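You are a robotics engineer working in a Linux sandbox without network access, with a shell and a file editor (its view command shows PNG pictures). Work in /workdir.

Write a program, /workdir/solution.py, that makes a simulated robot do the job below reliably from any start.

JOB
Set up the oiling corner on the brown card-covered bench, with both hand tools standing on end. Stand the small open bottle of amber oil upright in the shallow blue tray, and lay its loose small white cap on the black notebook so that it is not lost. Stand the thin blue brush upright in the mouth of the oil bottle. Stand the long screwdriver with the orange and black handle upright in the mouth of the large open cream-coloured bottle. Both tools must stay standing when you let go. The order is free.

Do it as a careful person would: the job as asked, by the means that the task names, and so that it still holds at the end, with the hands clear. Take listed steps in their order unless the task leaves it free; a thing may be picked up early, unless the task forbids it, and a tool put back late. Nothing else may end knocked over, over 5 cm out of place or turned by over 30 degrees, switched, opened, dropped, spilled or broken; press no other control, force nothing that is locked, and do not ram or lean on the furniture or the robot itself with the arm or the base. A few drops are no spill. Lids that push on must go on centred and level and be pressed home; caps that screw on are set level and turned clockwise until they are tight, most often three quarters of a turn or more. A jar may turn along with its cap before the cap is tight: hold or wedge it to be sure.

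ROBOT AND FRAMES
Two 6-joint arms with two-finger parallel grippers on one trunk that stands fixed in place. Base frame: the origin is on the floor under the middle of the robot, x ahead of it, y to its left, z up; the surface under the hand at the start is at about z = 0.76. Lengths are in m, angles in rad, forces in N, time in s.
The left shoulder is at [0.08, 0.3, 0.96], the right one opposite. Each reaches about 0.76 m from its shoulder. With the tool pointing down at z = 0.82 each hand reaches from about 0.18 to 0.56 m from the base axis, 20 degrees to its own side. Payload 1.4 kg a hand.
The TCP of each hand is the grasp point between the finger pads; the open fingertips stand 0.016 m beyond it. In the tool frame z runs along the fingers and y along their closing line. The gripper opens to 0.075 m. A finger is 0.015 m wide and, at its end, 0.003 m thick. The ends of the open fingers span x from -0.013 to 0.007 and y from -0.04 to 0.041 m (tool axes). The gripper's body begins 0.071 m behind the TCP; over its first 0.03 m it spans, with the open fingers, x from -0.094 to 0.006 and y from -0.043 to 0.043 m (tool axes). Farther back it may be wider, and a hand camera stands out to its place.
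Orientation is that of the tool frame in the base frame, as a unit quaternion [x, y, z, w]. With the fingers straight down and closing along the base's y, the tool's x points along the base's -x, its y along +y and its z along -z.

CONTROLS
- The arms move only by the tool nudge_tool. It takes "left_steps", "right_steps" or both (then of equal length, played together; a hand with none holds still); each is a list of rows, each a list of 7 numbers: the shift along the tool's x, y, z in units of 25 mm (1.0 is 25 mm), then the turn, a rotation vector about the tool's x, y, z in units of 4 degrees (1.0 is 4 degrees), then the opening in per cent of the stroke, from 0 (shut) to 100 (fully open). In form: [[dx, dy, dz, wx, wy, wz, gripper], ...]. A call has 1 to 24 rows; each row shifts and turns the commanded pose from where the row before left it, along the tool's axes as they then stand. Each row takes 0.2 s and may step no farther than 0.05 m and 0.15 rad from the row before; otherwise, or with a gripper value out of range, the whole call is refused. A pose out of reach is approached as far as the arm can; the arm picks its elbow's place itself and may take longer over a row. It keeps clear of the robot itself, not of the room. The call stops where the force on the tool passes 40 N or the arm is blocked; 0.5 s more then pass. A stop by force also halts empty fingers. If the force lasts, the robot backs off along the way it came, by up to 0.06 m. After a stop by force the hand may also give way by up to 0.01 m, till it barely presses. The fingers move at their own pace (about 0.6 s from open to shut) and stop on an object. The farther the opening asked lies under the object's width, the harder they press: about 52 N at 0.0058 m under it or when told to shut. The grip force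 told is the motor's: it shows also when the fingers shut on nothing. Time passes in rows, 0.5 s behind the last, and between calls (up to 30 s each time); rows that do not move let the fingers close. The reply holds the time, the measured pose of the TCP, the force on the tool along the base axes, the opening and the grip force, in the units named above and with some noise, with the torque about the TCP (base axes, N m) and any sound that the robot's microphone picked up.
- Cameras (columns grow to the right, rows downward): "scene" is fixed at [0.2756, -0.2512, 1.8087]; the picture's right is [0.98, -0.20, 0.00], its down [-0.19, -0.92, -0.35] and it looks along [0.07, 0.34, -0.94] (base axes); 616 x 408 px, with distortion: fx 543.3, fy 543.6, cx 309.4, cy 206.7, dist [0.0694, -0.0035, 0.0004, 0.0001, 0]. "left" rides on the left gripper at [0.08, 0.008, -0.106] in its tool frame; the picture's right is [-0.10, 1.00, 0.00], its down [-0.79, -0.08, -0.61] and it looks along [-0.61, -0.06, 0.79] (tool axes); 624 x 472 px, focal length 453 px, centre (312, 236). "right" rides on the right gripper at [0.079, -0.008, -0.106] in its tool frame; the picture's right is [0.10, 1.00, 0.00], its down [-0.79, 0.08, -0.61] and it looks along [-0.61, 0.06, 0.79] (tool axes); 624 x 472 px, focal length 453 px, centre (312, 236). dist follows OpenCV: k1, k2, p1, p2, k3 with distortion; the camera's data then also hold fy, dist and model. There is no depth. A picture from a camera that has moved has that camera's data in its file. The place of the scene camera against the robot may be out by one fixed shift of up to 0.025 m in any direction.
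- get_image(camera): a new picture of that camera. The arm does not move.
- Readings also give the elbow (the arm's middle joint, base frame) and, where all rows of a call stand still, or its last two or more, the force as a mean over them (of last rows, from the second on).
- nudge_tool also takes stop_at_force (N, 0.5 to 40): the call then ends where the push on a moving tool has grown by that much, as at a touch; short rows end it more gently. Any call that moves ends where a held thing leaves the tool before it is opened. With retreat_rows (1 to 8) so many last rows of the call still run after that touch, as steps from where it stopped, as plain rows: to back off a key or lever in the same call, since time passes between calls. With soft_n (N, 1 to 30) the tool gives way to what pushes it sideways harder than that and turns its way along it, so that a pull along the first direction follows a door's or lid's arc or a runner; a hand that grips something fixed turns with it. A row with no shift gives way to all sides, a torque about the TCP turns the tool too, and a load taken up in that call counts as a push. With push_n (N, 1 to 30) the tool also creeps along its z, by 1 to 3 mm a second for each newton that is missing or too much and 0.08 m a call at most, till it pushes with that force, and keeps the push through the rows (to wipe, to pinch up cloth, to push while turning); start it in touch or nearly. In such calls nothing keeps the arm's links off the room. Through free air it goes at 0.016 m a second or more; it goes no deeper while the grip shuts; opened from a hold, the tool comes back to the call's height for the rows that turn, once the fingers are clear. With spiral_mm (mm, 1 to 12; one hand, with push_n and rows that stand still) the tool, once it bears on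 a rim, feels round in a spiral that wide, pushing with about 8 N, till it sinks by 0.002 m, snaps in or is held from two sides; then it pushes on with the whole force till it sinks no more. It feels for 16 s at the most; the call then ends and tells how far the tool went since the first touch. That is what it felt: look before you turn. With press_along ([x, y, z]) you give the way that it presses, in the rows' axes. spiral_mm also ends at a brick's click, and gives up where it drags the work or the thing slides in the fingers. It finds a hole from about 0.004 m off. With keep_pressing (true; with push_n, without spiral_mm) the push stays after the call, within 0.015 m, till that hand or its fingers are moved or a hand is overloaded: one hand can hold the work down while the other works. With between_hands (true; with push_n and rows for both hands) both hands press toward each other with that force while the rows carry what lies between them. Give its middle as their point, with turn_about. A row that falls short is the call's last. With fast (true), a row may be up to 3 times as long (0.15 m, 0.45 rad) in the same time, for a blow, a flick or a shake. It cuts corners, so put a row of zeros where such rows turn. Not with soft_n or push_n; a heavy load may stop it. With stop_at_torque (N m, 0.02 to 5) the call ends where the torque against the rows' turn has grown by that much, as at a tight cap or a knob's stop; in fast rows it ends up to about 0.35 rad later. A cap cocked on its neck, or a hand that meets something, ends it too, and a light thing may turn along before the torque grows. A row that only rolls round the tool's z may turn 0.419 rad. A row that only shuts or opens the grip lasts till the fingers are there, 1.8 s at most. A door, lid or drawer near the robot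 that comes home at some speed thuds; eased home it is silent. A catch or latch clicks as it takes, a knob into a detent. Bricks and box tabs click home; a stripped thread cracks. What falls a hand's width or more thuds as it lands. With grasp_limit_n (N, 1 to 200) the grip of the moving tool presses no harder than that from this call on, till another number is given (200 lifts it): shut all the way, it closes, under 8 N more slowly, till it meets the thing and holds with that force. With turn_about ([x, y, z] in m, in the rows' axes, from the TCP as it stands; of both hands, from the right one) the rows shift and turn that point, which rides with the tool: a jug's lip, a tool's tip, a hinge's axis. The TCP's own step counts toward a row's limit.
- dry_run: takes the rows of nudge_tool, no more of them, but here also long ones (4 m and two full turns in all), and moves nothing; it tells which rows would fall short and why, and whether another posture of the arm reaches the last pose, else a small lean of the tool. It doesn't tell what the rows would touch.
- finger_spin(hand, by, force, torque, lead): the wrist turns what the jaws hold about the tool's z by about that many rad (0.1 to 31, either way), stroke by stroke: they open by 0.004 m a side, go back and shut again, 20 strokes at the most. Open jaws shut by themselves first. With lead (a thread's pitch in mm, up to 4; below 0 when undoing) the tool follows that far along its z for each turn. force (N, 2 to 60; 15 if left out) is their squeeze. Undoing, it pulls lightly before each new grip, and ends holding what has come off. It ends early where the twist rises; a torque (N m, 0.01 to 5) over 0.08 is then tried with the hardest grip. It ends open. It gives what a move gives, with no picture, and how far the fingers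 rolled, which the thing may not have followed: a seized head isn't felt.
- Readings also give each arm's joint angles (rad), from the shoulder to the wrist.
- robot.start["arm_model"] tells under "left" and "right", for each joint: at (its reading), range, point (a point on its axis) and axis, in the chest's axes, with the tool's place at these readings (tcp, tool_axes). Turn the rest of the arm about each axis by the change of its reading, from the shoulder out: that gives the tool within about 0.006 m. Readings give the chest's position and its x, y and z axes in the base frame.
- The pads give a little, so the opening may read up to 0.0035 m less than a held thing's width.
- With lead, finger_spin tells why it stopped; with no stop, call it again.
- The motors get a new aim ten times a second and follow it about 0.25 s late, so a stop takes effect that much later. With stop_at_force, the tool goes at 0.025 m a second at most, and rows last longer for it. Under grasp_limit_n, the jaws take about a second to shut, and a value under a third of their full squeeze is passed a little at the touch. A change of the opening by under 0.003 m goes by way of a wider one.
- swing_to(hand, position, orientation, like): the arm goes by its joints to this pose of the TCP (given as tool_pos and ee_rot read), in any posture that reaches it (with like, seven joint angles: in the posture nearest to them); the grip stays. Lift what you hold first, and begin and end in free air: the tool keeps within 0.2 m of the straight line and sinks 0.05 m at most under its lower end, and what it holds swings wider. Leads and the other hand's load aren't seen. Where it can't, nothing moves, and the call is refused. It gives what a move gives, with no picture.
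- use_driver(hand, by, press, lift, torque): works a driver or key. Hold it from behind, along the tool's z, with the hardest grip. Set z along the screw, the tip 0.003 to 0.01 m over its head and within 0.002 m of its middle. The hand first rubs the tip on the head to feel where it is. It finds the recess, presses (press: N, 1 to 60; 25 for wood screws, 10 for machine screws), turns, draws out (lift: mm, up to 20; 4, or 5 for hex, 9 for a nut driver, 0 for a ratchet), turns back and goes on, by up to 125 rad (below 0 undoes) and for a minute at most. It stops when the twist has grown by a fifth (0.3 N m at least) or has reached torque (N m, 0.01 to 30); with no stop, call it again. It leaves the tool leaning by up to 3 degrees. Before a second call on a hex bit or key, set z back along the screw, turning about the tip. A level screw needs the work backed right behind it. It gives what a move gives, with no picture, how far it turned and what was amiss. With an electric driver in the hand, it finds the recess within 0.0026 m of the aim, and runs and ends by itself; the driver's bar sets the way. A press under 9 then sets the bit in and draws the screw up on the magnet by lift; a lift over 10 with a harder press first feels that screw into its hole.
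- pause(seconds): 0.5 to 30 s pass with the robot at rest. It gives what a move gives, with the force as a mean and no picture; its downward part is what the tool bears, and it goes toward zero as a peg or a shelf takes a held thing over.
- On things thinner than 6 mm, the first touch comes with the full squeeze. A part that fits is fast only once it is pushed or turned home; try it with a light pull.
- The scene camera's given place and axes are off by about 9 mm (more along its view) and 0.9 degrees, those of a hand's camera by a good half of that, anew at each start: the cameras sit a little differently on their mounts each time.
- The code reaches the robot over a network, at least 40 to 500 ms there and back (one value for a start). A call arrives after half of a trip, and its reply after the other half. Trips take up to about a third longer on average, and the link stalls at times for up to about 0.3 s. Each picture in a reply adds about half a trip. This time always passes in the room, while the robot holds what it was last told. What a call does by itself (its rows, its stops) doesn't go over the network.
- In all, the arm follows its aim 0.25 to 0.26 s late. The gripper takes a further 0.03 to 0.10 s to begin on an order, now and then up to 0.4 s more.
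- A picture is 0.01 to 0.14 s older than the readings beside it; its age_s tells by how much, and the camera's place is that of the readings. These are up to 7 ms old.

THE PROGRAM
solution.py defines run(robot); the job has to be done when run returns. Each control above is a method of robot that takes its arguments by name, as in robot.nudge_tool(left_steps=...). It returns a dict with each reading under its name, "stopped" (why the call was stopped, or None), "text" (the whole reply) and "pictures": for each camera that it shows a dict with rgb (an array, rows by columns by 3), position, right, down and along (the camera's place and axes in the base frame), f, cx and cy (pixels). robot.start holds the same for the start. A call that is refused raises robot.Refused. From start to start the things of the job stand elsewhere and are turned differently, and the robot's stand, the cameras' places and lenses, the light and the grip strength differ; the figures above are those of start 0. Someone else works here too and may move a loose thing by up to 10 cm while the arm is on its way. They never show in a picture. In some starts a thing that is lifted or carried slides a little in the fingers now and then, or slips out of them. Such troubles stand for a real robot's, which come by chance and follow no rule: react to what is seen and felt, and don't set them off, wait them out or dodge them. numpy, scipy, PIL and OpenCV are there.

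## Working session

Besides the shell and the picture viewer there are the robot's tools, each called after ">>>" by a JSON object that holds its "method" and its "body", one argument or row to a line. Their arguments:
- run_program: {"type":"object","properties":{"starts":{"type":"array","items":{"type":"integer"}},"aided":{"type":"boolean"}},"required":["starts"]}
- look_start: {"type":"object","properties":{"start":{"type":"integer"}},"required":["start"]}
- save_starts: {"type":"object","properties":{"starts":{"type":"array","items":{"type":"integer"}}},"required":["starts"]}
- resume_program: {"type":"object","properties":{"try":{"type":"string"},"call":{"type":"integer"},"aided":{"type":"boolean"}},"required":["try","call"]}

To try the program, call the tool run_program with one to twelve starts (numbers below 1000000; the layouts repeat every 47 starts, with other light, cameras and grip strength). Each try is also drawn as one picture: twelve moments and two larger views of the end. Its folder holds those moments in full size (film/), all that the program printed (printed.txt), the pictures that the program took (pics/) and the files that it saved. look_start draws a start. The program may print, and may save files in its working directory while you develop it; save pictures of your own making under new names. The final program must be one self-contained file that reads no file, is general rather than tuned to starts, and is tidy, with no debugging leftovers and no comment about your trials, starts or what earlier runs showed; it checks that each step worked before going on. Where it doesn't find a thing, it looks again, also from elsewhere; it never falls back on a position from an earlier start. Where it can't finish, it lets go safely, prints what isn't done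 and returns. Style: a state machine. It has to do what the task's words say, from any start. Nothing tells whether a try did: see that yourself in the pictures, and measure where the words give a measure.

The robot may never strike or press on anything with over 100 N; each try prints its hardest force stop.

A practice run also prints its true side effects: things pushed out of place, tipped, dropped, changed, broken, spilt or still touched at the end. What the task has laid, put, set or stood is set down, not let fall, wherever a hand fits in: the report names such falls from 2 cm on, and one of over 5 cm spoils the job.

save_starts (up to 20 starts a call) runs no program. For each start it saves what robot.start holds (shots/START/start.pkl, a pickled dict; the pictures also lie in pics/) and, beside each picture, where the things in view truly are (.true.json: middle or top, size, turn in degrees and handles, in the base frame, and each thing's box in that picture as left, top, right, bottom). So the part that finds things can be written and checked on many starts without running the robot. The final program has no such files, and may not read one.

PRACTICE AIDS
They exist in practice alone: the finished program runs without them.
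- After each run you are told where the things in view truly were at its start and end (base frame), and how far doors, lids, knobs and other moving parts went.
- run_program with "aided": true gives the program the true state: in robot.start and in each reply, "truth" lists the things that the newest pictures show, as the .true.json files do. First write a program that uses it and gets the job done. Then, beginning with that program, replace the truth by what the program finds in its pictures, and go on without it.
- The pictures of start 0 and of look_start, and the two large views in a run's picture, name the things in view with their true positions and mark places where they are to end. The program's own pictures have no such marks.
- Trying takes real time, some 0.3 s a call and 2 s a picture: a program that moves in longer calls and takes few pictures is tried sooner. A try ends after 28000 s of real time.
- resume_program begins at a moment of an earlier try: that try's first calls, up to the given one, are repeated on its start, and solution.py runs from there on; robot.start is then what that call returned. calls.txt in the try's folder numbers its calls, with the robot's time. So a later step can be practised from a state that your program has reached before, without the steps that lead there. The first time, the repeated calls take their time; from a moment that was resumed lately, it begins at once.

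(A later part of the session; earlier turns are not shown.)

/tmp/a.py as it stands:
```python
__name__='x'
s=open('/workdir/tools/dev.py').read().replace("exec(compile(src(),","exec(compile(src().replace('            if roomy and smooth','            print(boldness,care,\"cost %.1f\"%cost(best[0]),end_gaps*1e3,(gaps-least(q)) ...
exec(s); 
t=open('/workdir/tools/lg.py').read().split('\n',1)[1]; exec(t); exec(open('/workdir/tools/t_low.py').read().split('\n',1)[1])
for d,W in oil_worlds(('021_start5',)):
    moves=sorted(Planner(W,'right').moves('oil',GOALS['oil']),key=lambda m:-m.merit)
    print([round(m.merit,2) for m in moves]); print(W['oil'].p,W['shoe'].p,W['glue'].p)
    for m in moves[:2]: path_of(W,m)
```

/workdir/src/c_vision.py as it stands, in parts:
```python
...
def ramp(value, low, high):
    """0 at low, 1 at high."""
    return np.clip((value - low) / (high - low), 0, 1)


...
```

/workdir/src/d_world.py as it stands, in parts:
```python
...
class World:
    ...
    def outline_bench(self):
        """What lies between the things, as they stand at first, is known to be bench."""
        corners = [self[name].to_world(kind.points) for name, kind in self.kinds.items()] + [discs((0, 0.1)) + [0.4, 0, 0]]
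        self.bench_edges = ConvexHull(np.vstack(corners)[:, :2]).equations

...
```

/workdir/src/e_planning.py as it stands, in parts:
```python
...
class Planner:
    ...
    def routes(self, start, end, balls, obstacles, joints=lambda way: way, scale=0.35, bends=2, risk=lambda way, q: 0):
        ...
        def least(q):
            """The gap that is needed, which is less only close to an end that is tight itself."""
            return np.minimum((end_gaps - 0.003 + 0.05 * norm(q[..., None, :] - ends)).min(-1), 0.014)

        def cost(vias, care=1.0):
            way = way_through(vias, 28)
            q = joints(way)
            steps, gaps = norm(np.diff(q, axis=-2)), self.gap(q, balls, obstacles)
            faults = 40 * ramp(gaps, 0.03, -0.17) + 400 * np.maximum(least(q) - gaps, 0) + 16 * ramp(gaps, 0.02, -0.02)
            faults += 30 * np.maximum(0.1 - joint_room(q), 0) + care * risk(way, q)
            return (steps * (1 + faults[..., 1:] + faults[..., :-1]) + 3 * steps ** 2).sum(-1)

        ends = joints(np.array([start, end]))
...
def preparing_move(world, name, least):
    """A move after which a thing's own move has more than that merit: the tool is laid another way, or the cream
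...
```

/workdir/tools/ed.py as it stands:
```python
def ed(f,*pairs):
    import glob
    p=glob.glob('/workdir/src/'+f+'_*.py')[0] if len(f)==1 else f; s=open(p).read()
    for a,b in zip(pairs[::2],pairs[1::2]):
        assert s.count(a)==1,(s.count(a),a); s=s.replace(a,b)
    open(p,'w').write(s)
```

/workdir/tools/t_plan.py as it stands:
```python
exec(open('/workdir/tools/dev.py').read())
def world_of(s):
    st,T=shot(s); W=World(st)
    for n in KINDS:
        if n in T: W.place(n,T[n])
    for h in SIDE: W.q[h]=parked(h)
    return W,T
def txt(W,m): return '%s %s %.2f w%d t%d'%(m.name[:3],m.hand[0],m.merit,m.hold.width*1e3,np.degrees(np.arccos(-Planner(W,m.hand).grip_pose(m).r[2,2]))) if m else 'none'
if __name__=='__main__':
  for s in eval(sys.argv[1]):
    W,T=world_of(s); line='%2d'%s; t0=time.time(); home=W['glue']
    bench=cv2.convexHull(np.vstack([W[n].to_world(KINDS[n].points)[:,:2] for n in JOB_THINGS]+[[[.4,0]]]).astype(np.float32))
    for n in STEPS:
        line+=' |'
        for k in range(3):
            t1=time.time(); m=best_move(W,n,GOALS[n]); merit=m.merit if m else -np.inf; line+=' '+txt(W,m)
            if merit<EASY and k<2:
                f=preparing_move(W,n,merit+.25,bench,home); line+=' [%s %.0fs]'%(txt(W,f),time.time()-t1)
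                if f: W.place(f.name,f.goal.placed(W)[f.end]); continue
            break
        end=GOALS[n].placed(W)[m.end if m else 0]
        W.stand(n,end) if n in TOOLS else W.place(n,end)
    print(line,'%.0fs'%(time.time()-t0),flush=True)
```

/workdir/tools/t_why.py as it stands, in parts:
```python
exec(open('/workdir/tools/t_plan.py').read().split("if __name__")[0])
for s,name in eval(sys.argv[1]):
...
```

```bash
cd /workdir/tools; export OMP_NUM_THREADS=1 OPENBLAS_NUM_THREADS=1; cat > e_tmp.py <<'EOF'
from ed import ed
ed('e','''            faults = 40 * ramp(gaps, 0.03, -0.17) + 400 * np.maximum(least(q) - gaps, 0) + 16 * ramp(gaps, 0.02, -0.02)
''','''            faults = 40 * ramp(gaps, 0.03, -0.17) + 60 * ramp(gaps, 0.02, -0.13)
''','''            return (steps * (1 + faults[..., 1:] + faults[..., :-1]) + 3 * steps ** 2).sum(-1)
''','''            worst = np.maximum(least(q) - gaps, 0).max(-1)
            return (steps * (1 + faults[..., 1:] + faults[..., :-1]) + 3 * steps ** 2).sum(-1) + 600 * worst
''')
ed('/workdir/tools/t_plan.py',"home=W['glue']","W.glue_home=W['glue']; W.outline_bench()","preparing_move(W,n,merit+.25,bench,home)","preparing_move(W,n,merit+.25)")
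EOF
python e_tmp.py; python /tmp/a.py; python t_low.py
```

```text
[np.float64(1.03), np.float64(0.6), np.float64(0.25)]
[ 0.613 -0.244  0.761] [ 0.672 -0.162  0.761] [ 0.516 -0.236  0.762]
0 1 cost 68.3 [-17.663  18.   ] 26 -39.34214307893572 True [-18. -23. -28. -32. -36. -39. -42. -43. -43. -41.] [[-0.03, 0.04, 0.0], [-0.07, 0.07, 0.01], [-0.1, 0.11, 0.01]]
1 1 cost 27.8 [-17.663  18.   ] 5 -15.821004763002133 True [-18. -30. -29. -19.  -9.   2.  10.  13.  13.  13.] [[-0.05, 0.08, 0.08], [-0.12, 0.12, 0.08], [-0.14, 0.13, 0.03]]
2 1 cost 23.4 [-17.663  18.   ] 0 2.999999999999999 True [-18.   0.   9.   9.  17.  30.  46.  53.  48.  37.] [[-0.09, -0.13, 0.05], [-0.2, -0.05, 0.06], [-0.17, 0.12, 0.04]]
2.5 1 cost 18.4 [-17.663  18.   ] 0 2.999999999999999 True [-18.  -6.   6.  18.  19.  22.  25.  24.  33.  31.] [[-0.04, -0.09, 0.04], [-0.2, -0.11, 0.09], [-0.23, 0.15, 0.04]]
1 0.4 cost 17.7 [-17.663  18.   ] 0 2.999999999999999 True [-18. -12.  -7.  -2.   4.  10.  17.  21.  17.   8.] [[-0.01, -0.04, 0.04], [-0.05, 0.08, 0.06], [-0.13, 0.12, 0.07]]
2 0.1 cost 34.0 [-17.663  18.   ] 3 -15.946678523373965 True [-18. -32. -14.   4.   5.  13.  27.  41.  46.  46.] [[-0.09, 0.13, 0.13], [-0.13, 0.19, 0.12], [-0.17, 0.16, 0.07]]
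0 1 cost 66.1 [-17.663  18.   ] 26 -38.28791762216531 True [-18. -23. -28. -32. -36. -39. -42. -43. -43. -41.] [[-0.03, 0.04, 0.0], [-0.07, 0.07, 0.01], [-0.1, 0.11, 0.01]]
1 1 cost 27.8 [-17.663  18.   ] 5 -15.703808044223297 True [-18. -29. -30. -19.  -9.   1.  11.  13.  12.  12.] [[-0.04, 0.08, 0.07], [-0.12, 0.12, 0.09], [-0.15, 0.11, 0.05]]
2 1 cost 29.7 [-17.663  18.   ] 0 2.999999999999999 True [-18.  -4.  12.  13.  15.  22.  31.  35.  40.  32.] [[-0.06, -0.11, 0.09], [-0.23, -0.07, 0.05], [-0.15, 0.18, 0.02]]
2.5 1 cost 29.8 [-17.663  18.   ] 4 -17.02950709198269 True [-18. -30. -27. -16.  -4.   7.  10.  14.  14.  18.] [[-0.05, 0.09, 0.08], [-0.19, 0.17, 0.12], [-0.2, 0.2, 0.06]]
1 0.4 cost 17.9 [-17.663  18.   ] 0 2.999999999999999 True [-18. -13.  -8.  -4.   2.   8.  15.  21.  15.   8.] [[-0.01, -0.04, 0.05], [-0.05, 0.08, 0.06], [-0.12, 0.11, 0.07]]
2 0.1 cost 32.7 [-17.663  18.   ] 3 -15.640856990021902 True [-18. -33. -15.   3.   8.  15.  23.  37.  41.  39.] [[-0.08, 0.13, 0.13], [-0.15, 0.21, 0.1], [-0.19, 0.17, 0.07]]
021_start13 right w52 m1.76 [ 83. 128. 150. 454.] 2.3s gap 29 off 9
021_start16 right w22 m1.35 [125. 205. 159. 379.] 1.4s gap 19 off -18
021_start2 right w22 m1.50 [ 87. 138. 131. 516.] 1.9s gap 26 off -75
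021_start5 right w22 m1.03 [ 98. 122. 144. 341.] 1.2s gap 2 off 5
021_start6 right w52 m1.77 [129. 231. 103. 390.] 2.2s gap 26 off -26
021_start8 right w22 m1.32 [114. 127.  60. 347.] 1.6s gap 25 off -4
022_start15 right w52 m1.74 [ 83. 112. 122. 433.] 1.8s gap 29 off 7
022_start19 right w22 m1.57 [127. 230. 126. 415.] 1.8s gap 20 off -3
022_start20 right w52 m1.71 [ 85. 123. 130. 449.] 2.2s gap 27 off 0
022_start21 right w22 m1.46 [111. 131. 103. 304.] 1.5s gap 21 off -26
022_start22 right w52 m1.82 [ 83. 134. 192. 504.] 2.3s gap 28 off -2
022_start24 right w22 m0.97 [142. 243. 149. 396.] 1.2s gap 21 off -6
022_start25 right w22 m1.30 [111. 138.  90. 319.] 1.3s gap 28 off -30
022_start26 right w22 m1.52 [ 85. 121. 147. 481.] 1.4s gap 27 off 2
022_start27 right w22 m1.26 [106. 147.  97. 332.] 1.0s gap 29 off -26
022_start28 right w52 m1.74 [ 78.  54.   0. 334.] 2.5s gap 29 off -26
024_start31 right w52 m1.80 [ 81. 117. 135. 450.] 2.4s gap 29 off -4
024_start32 right w52 m1.73 [ 80. 104.  91. 379.] 2.3s gap 30 off 3
024_start33 right w22 m1.26 [105. 127.  23. 347.] 1.5s gap 29 off -20
024_start34 right w52 m1.77 [ 81. 128. 223. 488.] 1.9s gap 28 off 3
024_start35 right w22 m1.50 [117. 194. 139. 379.] 1.3s gap 18 off -26
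024_start36 right w22 m1.35 [133. 234. 150. 398.] 1.4s gap 27 off -2
024_start37 right w22 m1.39 [119. 196. 146. 391.] 1.5s gap 20 off -6
024_start38 right w52 m1.49 [ 84. 222. 323. 703.] 1.5s gap 28 off -1
026_start48 right w22 m1.27 [157. 308. 172. 497.] 1.5s gap 22 off -4
026_start50 right w52 m1.85 [129. 247. 139. 424.] 2.4s gap 21 off -26
026_start54 right w22 m1.43 [112. 138.  76. 321.] 2.2s gap 19 off -73
026_start56 right w22 m0.22 [115. 159. 130. 339.] 0.8s gap 25 off -26
026_start57 right w22 m1.14 [143. 281. 182. 436.] 1.6s gap 17 off -26
026_start61 right w22 m1.18 [124. 210. 153. 393.] 1.5s gap 21 off -13
026_start65 right w52 m1.87 [ 81. 112. 219. 423.] 2.4s gap 29 off -1
026_start70 right w52 m1.83 [ 88. 150. 183. 531.] 2.6s gap 30 off -1
[0.106 0.166 0.137 0.415 1.758]
```

```bash
cd /workdir/tools; export OMP_NUM_THREADS=1 OPENBLAS_NUM_THREADS=1; python t_plan.py "range(0,39,2)" > /tmp/a.txt 2>&1 & python t_plan.py "range(1,39,2)" > /tmp/b.txt 2>&1; wait; cat /tmp/a.txt /tmp/b.txt | sort -n
```

```text
 0 | none [none 0s] | none [none 0s] | none [none 1s] | none [none 1s] 2s
 1 | none [none 0s] | none [none 0s] | none [none 1s] | none [none 1s] 2s
 2 | none [none 0s] | none [none 0s] | none [none 1s] | none [none 1s] 2s
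 3 | none [none 0s] | none [none 0s] | none [none 1s] | none [none 1s] 2s
 4 | none [none 0s] | none [none 0s] | none [none 1s] | none [none 1s] 2s
 5 | none [none 0s] | none [none 0s] | none [none 1s] | none [none 1s] 2s
 6 | none [none 0s] | none [none 0s] | none [none 1s] | none [none 1s] 2s
 7 | none [none 0s] | none [none 0s] | none [none 1s] | none [none 1s] 2s
 8 | none [none 0s] | none [none 0s] | none [none 1s] | none [none 1s] 2s
 9 | none [none 0s] | none [none 1s] | none [none 1s] | none [none 1s] 2s
10 | none [none 0s] | none [none 0s] | none [none 1s] | none [none 1s] 2s
11 | none [none 0s] | none [none 0s] | none [none 1s] | none [none 1s] 2s
12 | none [none 0s] | none [none 0s] | none [none 1s] | none [none 1s] 2s
13 | none [none 0s] | none [none 0s] | none [none 1s] | none [none 1s] 2s
14 | none [none 0s] | none [none 0s] | none [none 1s] | none [none 1s] 3s
15 | none [none 0s] | none [none 1s] | none [none 1s] | none [none 1s] 2s
16 | none [none 0s] | none [none 0s] | none [none 1s] | none [none 1s] 2s
17 | none [none 0s] | none [none 0s] | none [none 1s] | none [none 1s] 2s
18 | none [none 0s] | none [none 0s] | none [none 1s] | none [none 1s] 2s
19 | none [none 0s] | none [none 0s] | none [none 1s] | none [none 1s] 2s
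20 | none [none 0s] | none [none 0s] | none [none 1s] | none [none 1s] 2s
21 | none [none 0s] | none [none 0s] | none [none 1s] | none [none 1s] 2s
22 | none [none 0s] | none [none 0s] | none [none 1s] | none [none 1s] 2s
23 | none [none 0s] | none [none 0s] | none [none 1s] | none [none 1s] 2s
24 | none [none 0s] | none [none 0s] | none [none 1s] | none [none 1s] 2s
25 | none [none 0s] | none [none 0s] | none [none 1s] | none [none 1s] 2s
26 | none [none 0s] | none [none 0s] | none [none 1s] | none [none 1s] 2s
27 | none [none 0s] | none [none 0s] | none [none 1s] | none [none 1s] 2s
28 | none [none 0s] | none [none 0s] | none [none 1s] | none [none 1s] 2s
29 | none [none 0s] | none [none 1s] | none [none 1s] | none [none 1s] 2s
30 | none [none 0s] | none [none 0s] | none [none 1s] | none [none 1s] 2s
31 | none [none 0s] | none [none 0s] | none [none 1s] | none [none 1s] 2s
32 | none [none 0s] | none [none 0s] | none [none 1s] | none [none 1s] 2s
33 | none [none 0s] | none [none 1s] | none [none 1s] | none [none 1s] 2s
34 | none [none 0s] | none [none 0s] | none [none 1s] | none [none 1s] 2s
35 | none [none 0s] | none [none 0s] | none [none 1s] | none [none 1s] 2s
36 | none [none 0s] | none [none 0s] | none [none 1s] | none [none 1s] 2s
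37 | none [none 0s] | none [none 0s] | none [none 1s] | none [none 1s] 2s
38 | none [none 0s] | none [none 0s] | none [none 1s] | none [none 1s] 2s
```

```bash
cd /workdir && cat tools/t_plan.py && wc -l src/*.py && cat tools/build.sh
```

```text
exec(open('/workdir/tools/dev.py').read())
def world_of(s):
    st,T=shot(s); W=World(st)
    for n in KINDS:
        if n in T: W.place(n,T[n])
    for h in SIDE: W.q[h]=parked(h)
    return W,T
def txt(W,m): return '%s %s %.2f w%d t%d'%(m.name[:3],m.hand[0],m.merit,m.hold.width*1e3,np.degrees(np.arccos(-Planner(W,m.hand).grip_pose(m).r[2,2]))) if m else 'none'
if __name__=='__main__':
  for s in eval(sys.argv[1]):
    W,T=world_of(s); line='%2d'%s; t0=time.time(); W.glue_home=W['glue']; W.outline_bench()
    bench=cv2.convexHull(np.vstack([W[n].to_world(KINDS[n].points)[:,:2] for n in JOB_THINGS]+[[[.4,0]]]).astype(np.float32))
    for n in STEPS:
        line+=' |'
        for k in range(3):
            t1=time.time(); m=best_move(W,n,GOALS[n]); merit=m.merit if m else -np.inf; line+=' '+txt(W,m)
            if merit<EASY and k<2:
                f=preparing_move(W,n,merit+.25); line+=' [%s %.0fs]'%(txt(W,f),time.time()-t1)
                if f: W.place(f.name,f.goal.placed(W)[f.end]); continue
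            break
        end=GOALS[n].placed(W)[m.end if m else 0]
        W.stand(n,end) if n in TOOLS else W.place(n,end)
    print(line,'%.0fs'%(time.time()-t0),flush=True)
  144 src/a_geometry.py
  120 src/b_shapes.py
  186 src/c_vision.py
  440 src/d_world.py
  327 src/e_planning.py
  108 src/f_motion.py
  436 src/g_job.py
 1761 total
#!/bin/bash
# build.sh [final]
cd /workdir; cat src/*.py > solution.py; [ "$1" = final ] || cat tools/tail.py >> solution.py; python -c "import ast;ast.parse(open('solution.py').read())" && wc -l solution.py
```

```bash
cd /workdir && cat src/a_geometry.py src/b_shapes.py src/c_vision.py
```

```text
import collections
import contextlib
import copy
import itertools

import cv2
import numpy as np
from scipy.spatial import ConvexHull
from scipy.spatial.transform import Rotation

UP = np.array([0.0, 0.0, 1.0])
BENCH = 0.761


# ---------------------------------------------------------------- geometry

def spin(axis, angle):
    """Rotation matrices about a coordinate axis."""
    angle = np.asarray(angle, float)
    i, j = (axis + 1) % 3, (axis + 2) % 3
    m = np.zeros(angle.shape + (3, 3))
    m[..., axis, axis] = 1
    m[..., i, i] = m[..., j, j] = np.cos(angle)
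    m[..., j, i] = np.sin(angle)
    m[..., i, j] = -np.sin(angle)
    return m


def norm(v):
    return np.sqrt(np.sum(np.square(v), axis=-1))


def unit(v):
    return v / np.maximum(norm(v), 1e-12)[..., None]


class Pose:
    """A position and a rotation matrix, or arrays of them."""

    def __init__(self, p=(0.0, 0.0, 0.0), r=np.eye(3)):
        self.p, self.r = np.asarray(p, float), np.asarray(r, float)

    def __matmul__(self, other):
        return Pose(self.p + (self.r @ other.p[..., None])[..., 0], self.r @ other.r)

    def __getitem__(self, index):
        return Pose(self.p[index], self.r[index])

    def inverse(self):
        back = np.swapaxes(self.r, -1, -2)
        return Pose(-(back @ self.p[..., None])[..., 0], back)

    def to_world(self, points):
        return points @ np.swapaxes(self.r, -1, -2) + self.p[..., None, :]

    def to_local(self, points):
        return (points - self.p[..., None, :]) @ self.r

    def shifted(self, shift):
        return Pose(self.p + shift, self.r)

    def moved(self, step):
        """Shifted by step[:3] and turned about its origin by step[3:], in base axes."""
        return Pose(self.p + step[:3], Rotation.from_rotvec(step[3:]).as_matrix() @ self.r)

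    def step_to(self, other):
        return np.r_[other.p - self.p, Rotation.from_matrix(other.r @ self.r.T).as_rotvec()]


# -------------------------------------------------------------- kinematics

SIDE = {"left": 1.0, "right": -1.0}
UPPER_ARM, FOREARM, FOREARM_BEND, WRIST, HAND, CRANK = 0.264, 0.2523, 0.2402, 0.0735, 0.1667, 0.044
JOINT_LOW = np.array([-1.6, -0.5, FOREARM_BEND + 0.38, -1.535, -1.42, -2.059])
JOINT_HIGH = np.array([1.6, 2.059, 3.054, 1.535, 1.42, 2.059])
STROKE = 0.075
PINCH = np.array([-0.001, 0, 0.008])


def arm_foot(hand):
    return np.array([0.06, 0.3 * SIDE[hand], 0.96])


def forward(hand, q):
    """The TCP's pose and the arm's shoulder, elbow and wrist frames at joint angles q."""
    yaw = spin(2, q[..., 0])
    shoulder = arm_foot(hand) + 0.02 * yaw[..., 0]
    elbow = shoulder + UPPER_ARM * (yaw @ spin(1, q[..., 1]))[..., 2]
    wrist = elbow + FOREARM * (yaw @ spin(1, q[..., 1] + q[..., 2] - FOREARM_BEND))[..., 2]
    pitch = yaw @ spin(1, q[..., 1:4].sum(-1))
    r = pitch @ spin(0, q[..., 4]) @ spin(2, q[..., 5])
    tcp = wrist + WRIST * pitch[..., 2] + HAND * r[..., 2] + CRANK * r[..., 0]
    return Pose(tcp, r), shoulder, elbow, Pose(wrist, pitch)


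def backward(hand, tcp):
    """Joint angles for TCP poses; those out of reach come out beyond the joint limits."""
    d = tcp.p - HAND * tcp.r[..., 2] - CRANK * tcp.r[..., 0] - arm_foot(hand)
    yaw = np.arctan2(d[..., 1], d[..., 0])
    m = spin(2, -yaw) @ tcp.r
    pitch = np.arctan2(m[..., 0, 2], m[..., 2, 2]) % (2 * np.pi)
    out = np.hypot(d[..., 0], d[..., 1]) - 0.02 - WRIST * np.sin(pitch)
    high = d[..., 2] - WRIST * np.cos(pitch)
    cosine = (out ** 2 + high ** 2 - UPPER_ARM ** 2 - FOREARM ** 2) / (2 * UPPER_ARM * FOREARM)
    bend = np.arccos(np.clip(cosine, -1, 1))
    lean = np.arctan2(out, high) - np.arctan2(FOREARM * np.sin(bend), UPPER_ARM + FOREARM * np.cos(bend))
    return np.stack([yaw, lean, bend + FOREARM_BEND, pitch - lean - bend - FOREARM_BEND,
                     np.arcsin(np.clip(-m[..., 1, 2], -1, 1)), np.arctan2(m[..., 1, 0], m[..., 1, 1])], -1)


def joint_room(q):
    """About how far the joints are from their limits, and from bringing the wrist over the arm's foot."""
    out = (0.02 + UPPER_ARM * np.sin(q[..., 1]) + FOREARM * np.sin(q[..., 1] + q[..., 2] - FOREARM_BEND)
           + WRIST * np.sin(q[..., 1:4].sum(-1)))
    return np.minimum(np.minimum(q - JOINT_LOW, JOINT_HIGH - q).min(-1), 4 * (out - 0.13))


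# Balls that cover a finger (x, z, radius, how far the middle lies outside the gap) and the gripper's body.
FINGER_BALLS = np.array([[0.002, 0.010, 0.004, 0.001], [0.002, -0.003, 0.005, 0.002], [-0.011, -0.001, 0.004, 0.002],
                         [0.000, -0.018, 0.007, 0.003], [-0.022, -0.014, 0.005, 0.003], [-0.002, -0.034, 0.009, 0.006],
                         [-0.036, -0.028, 0.007, 0.005], [-0.007, -0.054, 0.014, 0.011], [-0.032, -0.052, 0.014, 0.010],
                         [-0.056, -0.050, 0.012, 0.010], [-0.083, -0.066, 0.014, 0.012]])
BODY_BALLS = np.array([[x, y, -0.084, 0.017] for x in (-0.008, -0.044, -0.08) for y in (-0.028, 0, 0.028)]
                      + [[-0.044, 0, z, 0.033] for z in (-0.115, -0.145, -0.175)]
                      + [[x, 0, -0.121, 0.008] for x in (0.0, 0.02, 0.04, 0.06)] + [[0.088, 0, -0.121, 0.016]])
TIP_BALLS, ALL_FINGER_BALLS = 6, 2 * len(FINGER_BALLS)
NO_BALLS = np.zeros((0, 4))


def hand_balls(width):
    """Rows of x, y, z, radius in the tool frame; the first TIP_BALLS are the finger ends."""
    fingers = [[x, side * (width / 2 + out), z, radius] for x, z, radius, out in FINGER_BALLS for side in (-1, 1)]
    return np.vstack([fingers, BODY_BALLS])


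def arm_balls(hand, q, tool_balls):
    """Middles and radii of the balls that cover the tool and the arm."""
    tcp, shoulder, elbow, wrist = forward(hand, q)
    joint = wrist.to_world(np.array([[-0.065, 0, WRIST], [-0.04, 0, WRIST / 2], [0, 0, 0]]))
    links = [elbow + (wrist.p - elbow) * t for t in (0, 0.25, 0.5, 0.75)]
    links += [shoulder + (elbow - shoulder) * t for t in (0.4, 0.7)]
    middles = np.concatenate([tcp.to_world(tool_balls[:, :3]), joint, np.stack(links, -2)], -2)
    return middles, np.r_[tool_balls[:, 3], 0.04, 0.04, 0.045, 0.055, 0.05, 0.045, 0.04, 0.045, 0.045]


# ------------------------------------------------------------------ things

def rounded(length, width, corner, z):
    """Points round a level rectangle with rounded corners."""
    angle = (np.arange(4)[:, None] + np.linspace(0, 1, 9)).ravel() * np.pi / 2
    middles = np.repeat([[1, 1], [-1, 1], [-1, -1], [1, -1]], 9, 0) * [length / 2 - corner, width / 2 - corner]
    return np.c_[middles + corner * np.c_[np.cos(angle), np.sin(angle)], np.full(36, z)]


def discs(*rings):
    """Points round an upright body, given as (z, diameter) pairs."""
    return np.vstack([rounded(diameter, diameter, diameter / 2, z) for z, diameter in rings])


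def rod(*rings):
    """Points round a body along x, given as (x, diameter) pairs."""
    return discs(*rings)[:, [2, 0, 1]]


def slab(*sections):
    """Corners of a body, given as (z, x from, x to, y from, y to) sections."""
    return np.array([[x, y, z] for z, x0, x1, y0, y1 in sections for x in (x0, x1) for y in (y0, y1)])


class Kind:
    """How a thing looks and how much room it takes, in its own frame.

    outlines: (points, tone, samples, grain). The points' convex hull shows as a patch of that tone, with details
        as fine as grain. Tone "all ..." has no edge there, "other" is any edge, "line" a thin bright line,
        "hole" an opening that looks dark from above.
    sure: the score from which a match counts.    rough: how far the outlines may be from the real ones.
    period: the turn after which it looks the same, 0 if it is round.
    hollow: how far from the origin the first outline's tone may lie.
    blocks: (length, width, corner, top) of upright prisms.    balls: rows of x, y, z, radius.
    rest: the origin's height above what it lies on.    front: outlines count only above this z.
    """

    def __init__(self, label, outlines, sure, rough=0.0004, period=0.0, hollow=0.0, blocks=(), balls=NO_BALLS,
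                 rest=0.0, front=-1.0):
        self.label, self.outlines, self.sure, self.rough = label, outlines, sure, rough
        self.period, self.hollow, self.rest, self.front = period, hollow, rest, front
        self.blocks, self.balls = blocks, np.array(balls)
        self.points = np.vstack([outline[0] for outline in outlines])
        self.middle = (self.points.min(0) + self.points.max(0)) / 2
        self.radius = norm(self.points[:, :2]).max()
        self.grain = min(outline[3] for outline in outlines)


TRAY_FLOOR, NOTEBOOK_TOP, OIL_MOUTH, GLUE_MOUTH = 0.004, 0.013, 0.097, 0.171
BRUSH_END, BRUSH_TIP, DRIVER_TIP = -0.043, 0.068, 0.103

KINDS = {
    "tray": Kind("blue tray", [
        (np.vstack([rounded(0.11, 0.075, 0.0088, z) for z in (0.0145, 0.013)] + [rounded(0.104, 0.068, 0.004, 0)]),
         "slate", 60, 0.004)],
        0.6, period=np.pi, hollow=0.03, blocks=[(0.11, 0.075, 0.008, 0.016)]),
    "basket": Kind("basket", [(rounded(0.36, 0.28, 0.045, 0.104), "red", 48, 0.009)],
                   0.45, 0.004, np.pi, 0.14, [(0.36, 0.28, 0.04, 0.107)]),
    "notebook": Kind("notebook", [
        (np.vstack([rounded(0.153, 0.21, 0.002, z) for z in (0, 0.013)]), "black", 56, 0.007),
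        (rounded(0.115, 0.17, 0.002, 0.013), "all black", 16, 0.007)],
        0.6, 0.0015, np.pi, 0.02, [(0.155, 0.21, 0.002, NOTEBOOK_TOP)]),
    "glue": Kind("cream bottle", [
        (rounded(0.031, 0.024, 0.009, GLUE_MOUTH), "hole", 32, 0.002),
        (np.vstack([rounded(0.088, 0.07, 0.02, z) for z in (0.006, 0.128)] + [discs((0.152, 0.036))]),
         "other", 40, 0.003),
        (rounded(0.07, 0.055, 0.02, 0.138), "all cream", 20, 0.003)],
        0.65, period=np.pi,
        blocks=[(0.088, 0.07, 0.02, 0.138), (0.062, 0.054, 0.025, 0.148), (0.039, 0.039, 0.0195, GLUE_MOUTH)],
        balls=[[x, 0, z, 0.041] for x in (-0.009, 0.009) for z in (0.036, 0.07, 0.105)] + [[0, 0, 0.15, 0.022]]),
    "oil": Kind("oil bottle", [
        (discs((0.05, 0.038)), "all amber", 20, 0.002),
        (discs((0.083, 0.025)), "line", 32, 0.002),
        (discs((0, 0.046), (0.004, 0.052), (0.062, 0.052), (0.082, 0.028)), "amber", 36, 0.003)],
        0.4, hollow=0.015, blocks=[(0.052, 0.052, 0.026, 0.07), (0.028, 0.028, 0.014, OIL_MOUTH)],
        balls=[[0, 0, 0.024, 0.029], [0, 0, 0.05, 0.029], [0, 0, 0.082, 0.016]]),
    "cap": Kind("white cap", [
        (discs((0.014, 0.027), (0.012, 0.028), (0, 0.028)), "white", 28, 0.0025),
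        (discs((0.014, 0.027)), "white", 18, 0.0025),
        (discs((0.014, 0.014)), "all white", 10, 0.0025)],
        0.58, blocks=[(0.028, 0.028, 0.014, 0.014)], balls=[[0, 0, 0.007, 0.014]]),
    "screwdriver": Kind("screwdriver", [
        (rod((-0.016, 0.014), (-0.006, 0.014)), "all orange", 12, 0.003),
        (rod((-0.097, 0.016), (-0.093, 0.018)), "all orange", 8, 0.003),
        (rod((-0.075, 0.016), (-0.035, 0.014)), "all black", 12, 0.003),
        (rod((-0.1015, 0.014), (-0.099, 0.023), (-0.094, 0.029), (-0.085, 0.0325), (-0.06, 0.0325), (-0.008, 0.0255),
             (-0.003, 0.023), (0, 0.017)), "handle", 60, 0.003),
        (rod((0.004, 0.0055), (DRIVER_TIP, 0.0055)), "other", 32, 0.0025)],
        0.58, 0.001, period=2 * np.pi, hollow=0.014, rest=0.015,
        balls=[[x, 0, 0, 0.017] for x in np.linspace(-0.086, -0.012, 6)]
        + [[x, 0, 0, 0.005] for x in np.linspace(0.012, 0.098, 8)]),
    "brush": Kind("blue brush", [
        (rod((BRUSH_END, 0.009), (0.043, 0.009)), "blue", 64, 0.0025),
        (rod((0.047, 0.006), (BRUSH_TIP, 0.005)), "other", 16, 0.002),
        (rod((0.049, 0.001), (0.062, 0.001)), "all grey", 8, 0.002)],
        0.55, period=2 * np.pi, rest=0.0045, balls=[[x, 0, 0, 0.0055] for x in np.linspace(-0.039, 0.064, 10)]),
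    "tape": Kind("tape roll", [
        (discs((0.044, 0.086)), "cream", 24, 0.004), (discs((0.044, 0.056)), "hole", 24, 0.004),
        (discs((0.044, 0.072)), "all cream", 12, 0.004)],
        0.55, 0.001, hollow=0.036, blocks=[(0.086, 0.086, 0.043, 0.044)]),
    "shoe": Kind("shoe", [
        (rounded(0.235, 0.1, 0.05, 0.025), "black", 48, 0.01),
        (rounded(0.18, 0.05, 0.025, 0.04), "all black", 16, 0.01)],
        0.55, 0.008, np.pi, 0.02, [(0.24, 0.105, 0.05, 0.07)]),
}
BRUSH_END_ONLY = Kind("blue brush", [(rod((BRUSH_END, 0.009), (BRUSH_END + 0.03, 0.009)), "blue", 32, 0.0025)],
                      0.5, 0.0008, balls=KINDS["brush"].balls)
FINGER_END = [(0.016, -0.004, 0.0072, 0.0, 0.0028), (-0.012, -0.0296, 0.0072, 0.0007, 0.0079)]
FINGERS = Kind("open fingers", [((slab(*FINGER_END) + [0, STROKE / 2, 0]) * [1, side, 1], "darker", 60, 0.001)
                                for side in (-1, 1)], 0.85, 0.0002, front=-0.006)


def gripper_hulls(width):
    """Convex bodies, in the tool frame, that hide part of the hand's own picture."""
    finger = slab((0.018, -0.006, 0.009, -0.001, 0.004), (-0.012, -0.033, 0.009, -0.001, 0.01),
                  (-0.065, -0.09, 0.009, 0.002, 0.03))
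    return [(finger + [0, width / 2, 0]) * [1, side, 1] for side in (-1, 1)] + [
        slab((-0.066, -0.09, 0.009, -0.05, 0.05), (-0.08, -0.09, 0.009, -0.05, 0.05))]


# ------------------------------------------------------------------ vision

def ramp(value, low, high):
    """0 at low, 1 at high."""
    return np.clip((value - low) / (high - low), 0, 1)


def sample(image, pixels):
    """The image's values at pixels of any shape."""
    flat = np.clip(pixels, -9, 9999).astype(np.float32).reshape(-1, 2)
    rows = np.concatenate([flat, np.zeros((-len(flat) % 512 or 512, 2), np.float32)]).reshape(-1, 512, 2)
    values = cv2.remap(image, rows, None, cv2.INTER_LINEAR, borderMode=cv2.BORDER_REPLICATE)
    return values.reshape((-1,) + image.shape[2:])[:len(flat)].reshape(pixels.shape[:-1] + image.shape[2:])


def camera_of(picture):
    u, _, v = np.linalg.svd(np.stack([picture["right"], picture["down"], picture["along"]], 1))
    return Pose(picture["position"], u @ v)


class View:
    """One picture, freed of distortion, with maps of how far each pixel has each tone."""

    def __init__(self, picture, camera):
        self.camera, self.focal = camera, picture["f"]
        self.lens = np.array([[picture["f"], 0, picture["cx"] - 0.5],
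                              [0, picture.get("fy", picture["f"]), picture["cy"] - 0.5], [0, 0, 1]])
        image = np.asarray(picture["rgb"], np.float32)
        inside = np.ones(image.shape[:2], np.float32)
        if "dist" in picture:
            image, inside = (cv2.undistort(i, self.lens, np.array(picture["dist"], float)) for i in (image, inside))
        self.open = cv2.erode((inside > 0.99).astype(np.float32), np.ones((5, 5)), borderValue=0)
        self.image = cv2.GaussianBlur(image, (0, 0), 0.7)
        self.log = np.log(self.image + 10)
        light = self.log.mean(2)
        self.tones = {"brighter": light / 0.3, "hole": -light / 0.3}
        self.blockers, self.least_shown = None, 0.45

    def project(self, points):
        local = self.camera.to_local(points) @ self.lens.T
        return local[..., :2] / np.maximum(local[..., 2:], 1e-3)

    def pixel_size(self, point):
        return max(self.camera.to_local(point[None])[0, 2], 0.03) / self.focal

    def cover(self, points):
        """Leave out what lies behind a convex body."""
        ahead = points[self.camera.to_local(points)[:, 2] > 0.01]
        if len(ahead) > 2:
            cv2.fillConvexPoly(self.open, cv2.convexHull(self.project(ahead).round().astype(np.int32)), 0)

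    def judge_tones(self, earlier):
        """Make the tone maps, judged against the bench card's colour, and return that colour."""
        x, y = np.meshgrid(np.arange(0.2, 0.7, 0.005), np.arange(-0.35, 0.3, 0.005))
        pixels = self.project(np.c_[x.ravel(), y.ravel(), np.full(x.size, BENCH)])
        colours = sample(self.log, pixels)[sample(self.open, pixels) > 0.5]
        warm = colours[(np.abs(np.diff(colours) + 0.23) < 0.2).all(1) & (colours[:, 1] > np.log(55))]
        card = np.log([180.0, 153.0, 128.0]) if earlier is None else earlier
        if len(warm) > 150:
            colour = np.median(warm, 0)
            card = colour if earlier is None else (colour + card + (colour - card).mean()) / 2
        red, green, blue = np.moveaxis(self.log - card.astype(np.float32), -1, 0)
        light, a, b = (red + green + blue) / 3, green - red, blue - green
        self.tones.update(
            darker=np.minimum(-light, 0.8) / 0.3,
            slate=ramp(a + b, 0.2, 0.5) * ramp(light, -0.9, -0.6) * ramp(a + b, 1.5, 1.2),
            blue=ramp(a + b, 0.3, 0.8) * ramp(light, -1.6, -1.2),
            black=ramp(light, -0.2, -0.5) * ramp(a, -0.15, 0) * ramp(a + b, 1.0, 0.75),
            white=np.maximum(ramp(a + b, 0.12, 0.24) * ramp(light, -0.25, 0), ramp(light, 0.2, 0.4))
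            * ramp(a + b, 0.55, 0.43),
            grey=ramp(a + b, 0.02, 0.17) * ramp(a + b, 0.5, 0.35),
            cream=ramp(a, 0.03, 0.09) * ramp(light, -0.5, -0.25) * ramp(b, 0.14, 0.07),
            amber=ramp(b, -0.06, -0.2) * ramp(a, -0.2, -0.1) * ramp(light, 0.25, 0.05),
            orange=ramp(a, -0.06, -0.18) * ramp(b, -0.03, -0.1) * ramp(a, -0.8, -0.6),
            red=ramp(a, -0.4, -0.8))
        self.tones["handle"] = np.minimum(self.tones["orange"] + ramp(light, -0.4, -0.8) * ramp(a + b, 0.0, 0.14), 1)
        return card

    def contrast(self, tone, inner, outer):
        """About 1 where an outline of this tone passes between the inner and the outer pixel."""
        if tone.startswith("all "):
            return sample(self.tones[tone[4:]], (inner + outer) / 2)
        if tone == "other":
            return norm(sample(self.log, inner) - sample(self.log, outer)) / 0.4
        if tone == "line":
            sides = [sample(self.tones["brighter"], p + (p - other) / 4) for p, other in ((inner, outer), (outer, inner))]
            return 1.5 * (sample(self.tones["brighter"], (inner + outer) / 2) - 0.7 * np.maximum(*sides)
                          - 0.3 * np.minimum(*sides))
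        return sample(self.tones[tone], inner) - sample(self.tones[tone], outer)

    def contours(self, kind, pose, share=1.0):
        """For each outline: tone, grain, unhidden points along it in the thing's frame, their normals in the picture."""
        for points, tone, count, grain in kind.outlines:
            placed = pose.to_world(points)
            pixels, depth = self.project(placed), np.maximum(self.camera.to_local(placed)[:, 2], 1e-3)
            first = cv2.convexHull(pixels.astype(np.float32), returnPoints=False)[:, 0]
            second = np.roll(first, -1)
            sides = pixels[second] - pixels[first]
            ends = np.r_[0, np.cumsum(norm(sides) + 1e-9)]
            places = (np.arange(int(count * share)) + 0.5) / int(count * share) * ends[-1]
            k = np.searchsorted(ends, places) - 1
            first, second, t = first[k], second[k], (places - ends[k]) / np.diff(ends)[k]
            t = (t * depth[first] / (t * depth[first] + (1 - t) * depth[second]))[:, None]
            edge = points[first] * (1 - t) + points[second] * t
            keep = edge[:, 2] > kind.front
            if self.blockers:
                keep &= ~self.blockers.hide(self.camera.p, pose.to_world(edge))
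            yield tone, max(grain, 1.4 * self.pixel_size(pose.p)), edge[keep], unit(sides[k, ::-1] * [1, -1])[keep]

    def scores(self, kind, pose, shifts, share=1.0):
        """How well a thing matches at each shift of a pose (about 0 to 1), and how much of it is in sight."""
        moves = (shifts @ self.camera.r @ self.lens.T).astype(np.float32)[:, None]
        total = seen = 0
        for tone, grain, edge, normals in self.contours(kind, pose, share):
            local, across = self.camera.to_local(pose.to_world(edge)), np.c_[normals, np.zeros(len(edge))] * grain
            inner, outer = (((local + side * across) @ self.lens.T).astype(np.float32) + moves for side in (-1, 1))
            inner, outer = (p[..., :2] / np.maximum(p[..., 2:], 1e-3) for p in (inner, outer))
            shown = sample(self.open, outer) * sample(self.open, inner)
            if tone in ("hole", "line"):
                shown = shown * ramp(unit(self.camera.p - pose.to_world(edge))[:, 2], 0.2, 0.55)
            total = total + (np.clip(self.contrast(tone, inner, outer), -0.5, 1) * shown).sum(1)
            seen = seen + shown.sum(1)
        whole = share * sum(outline[2] for outline in kind.outlines)
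        return total / np.maximum(seen, self.least_shown * whole), seen / whole

    def shown(self, kind, pose):
        return self.scores(kind, pose, np.zeros((1, 3)))[1][0]

    def evidence(self, kind, pose):
        """The score of a pose if what is out of sight counts half."""
        score, shown = self.scores(kind, pose, np.zeros((1, 3)))
        return (score * shown + (1 - shown) / 2)[0]

    def search(self, kind, pose, reach, swing, axes=np.eye(3), allowed=None):
        """The best match within reach along the first two axes and within swing about the third: score, pose."""
        size = self.pixel_size(pose.p)
        step = max(kind.grain, 1.4 * size)
        a, b = np.meshgrid(*(np.arange(-(r // step), r // step + 1) * step for r in np.broadcast_to(reach, 2)))
        shifts = np.c_[a.ravel(), b.ravel()] @ axes[:, :2].T
        if allowed is not None:
            shifts = shifts[allowed(pose.p + shifts)]
        points, tone = kind.outlines[0][:2]
        if len(shifts) > 4000 and tone not in ("darker", "hole"):
            window = np.ones((2 * min(int((kind.hollow + step) / size), 100) + 1,) * 2)
            near = cv2.dilate(self.tones[tone.replace("all ", "")] * self.open, window)
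            near = sample(near, self.project(pose.to_world(points.mean(0)[None] * UP) + shifts))
            shifts = shifts[near > 0.4]
        turn = 2 * step / kind.radius
        turns = min(swing, kind.period / 2 + turn / 2 * (kind.period > 0)) // turn
        rough = []
        for angle in np.arange(-turns, turns + 1) * turn if len(shifts) else []:
            turned = pose.moved(np.r_[0, 0, 0, axes[:, 2] * angle])
            scores = self.scores(kind, turned, shifts, 0.4 if len(shifts) > 300 else 1.0)[0]
            rough += [(scores[k], turned.shifted(shifts[k])) for k in np.argsort(-scores)[:3]]
        close = np.array([[i, j, 0] for i in range(-2, 3) for j in range(-2, 3)]) @ axes.T * step / 2
        best = (0.0, pose)
        for _, match in sorted(rough, key=lambda item: -item[0])[:8]:
            scores = self.scores(kind, match, close)[0]
            best = max(best, (float(scores.max()), match.shifted(close[scores.argmax()])), key=lambda item: item[0])
        return best

    def edges(self, kind, pose, reach):
        """Points of the outlines, their normals, and the pixels where they are seen, within reach grains."""
        found = []
        for tone, grain, edge, normals in self.contours(kind, pose):
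            if tone.startswith("all ") or not len(edge):
                continue
            wide = grain / self.pixel_size(pose.p)
            far = max(reach * wide, 2.0)
            steps, normal = np.arange(-far - 0.5, far + 0.75, 0.5), normals[:, None]
            pixels = self.project(pose.to_world(edge))[:, None] + steps[:, None] * normal
            wide = wide if tone == "line" else min(wide, 3.0)
            fits = self.contrast(tone, pixels - wide * normal, pixels + wide * normal)
            sharp = fits if tone == "line" else norm(sample(self.image, pixels + 0.75 * normal)
                                                     - sample(self.image, pixels - 0.75 * normal))
            sharp = cv2.GaussianBlur(sharp.astype(np.float32), (0, 1), wide * 0.6 if tone == "line" else 0.5)
            peak = (sharp[:, 1:-1] >= sharp[:, :-2]) & (sharp[:, 1:-1] > sharp[:, 2:]) & (fits[:, 1:-1] > 0.2)
            strength = peak * (sharp * np.minimum(fits, 0.7) * np.exp(-0.5 * (steps / far) ** 2))[:, 1:-1]
            i, k = np.arange(len(edge)), strength.argmax(1) + 1
            before, at, after = sharp[i, k - 1], sharp[i, k], sharp[i, k + 1]
            fine = 0.25 * (before - after) / np.minimum(before - 2 * at + after, -1e-9)
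            keep = (strength.max(1) > 0) & (sample(self.open, pixels[i, k]) > 0.99)
            found.append((edge[keep], normals[keep], (pixels[i, k] + fine[:, None] * normals)[keep]))
        return [np.concatenate(part) for part in zip(*found)] if found else [np.zeros((0, n)) for n in (3, 2, 2)]
```

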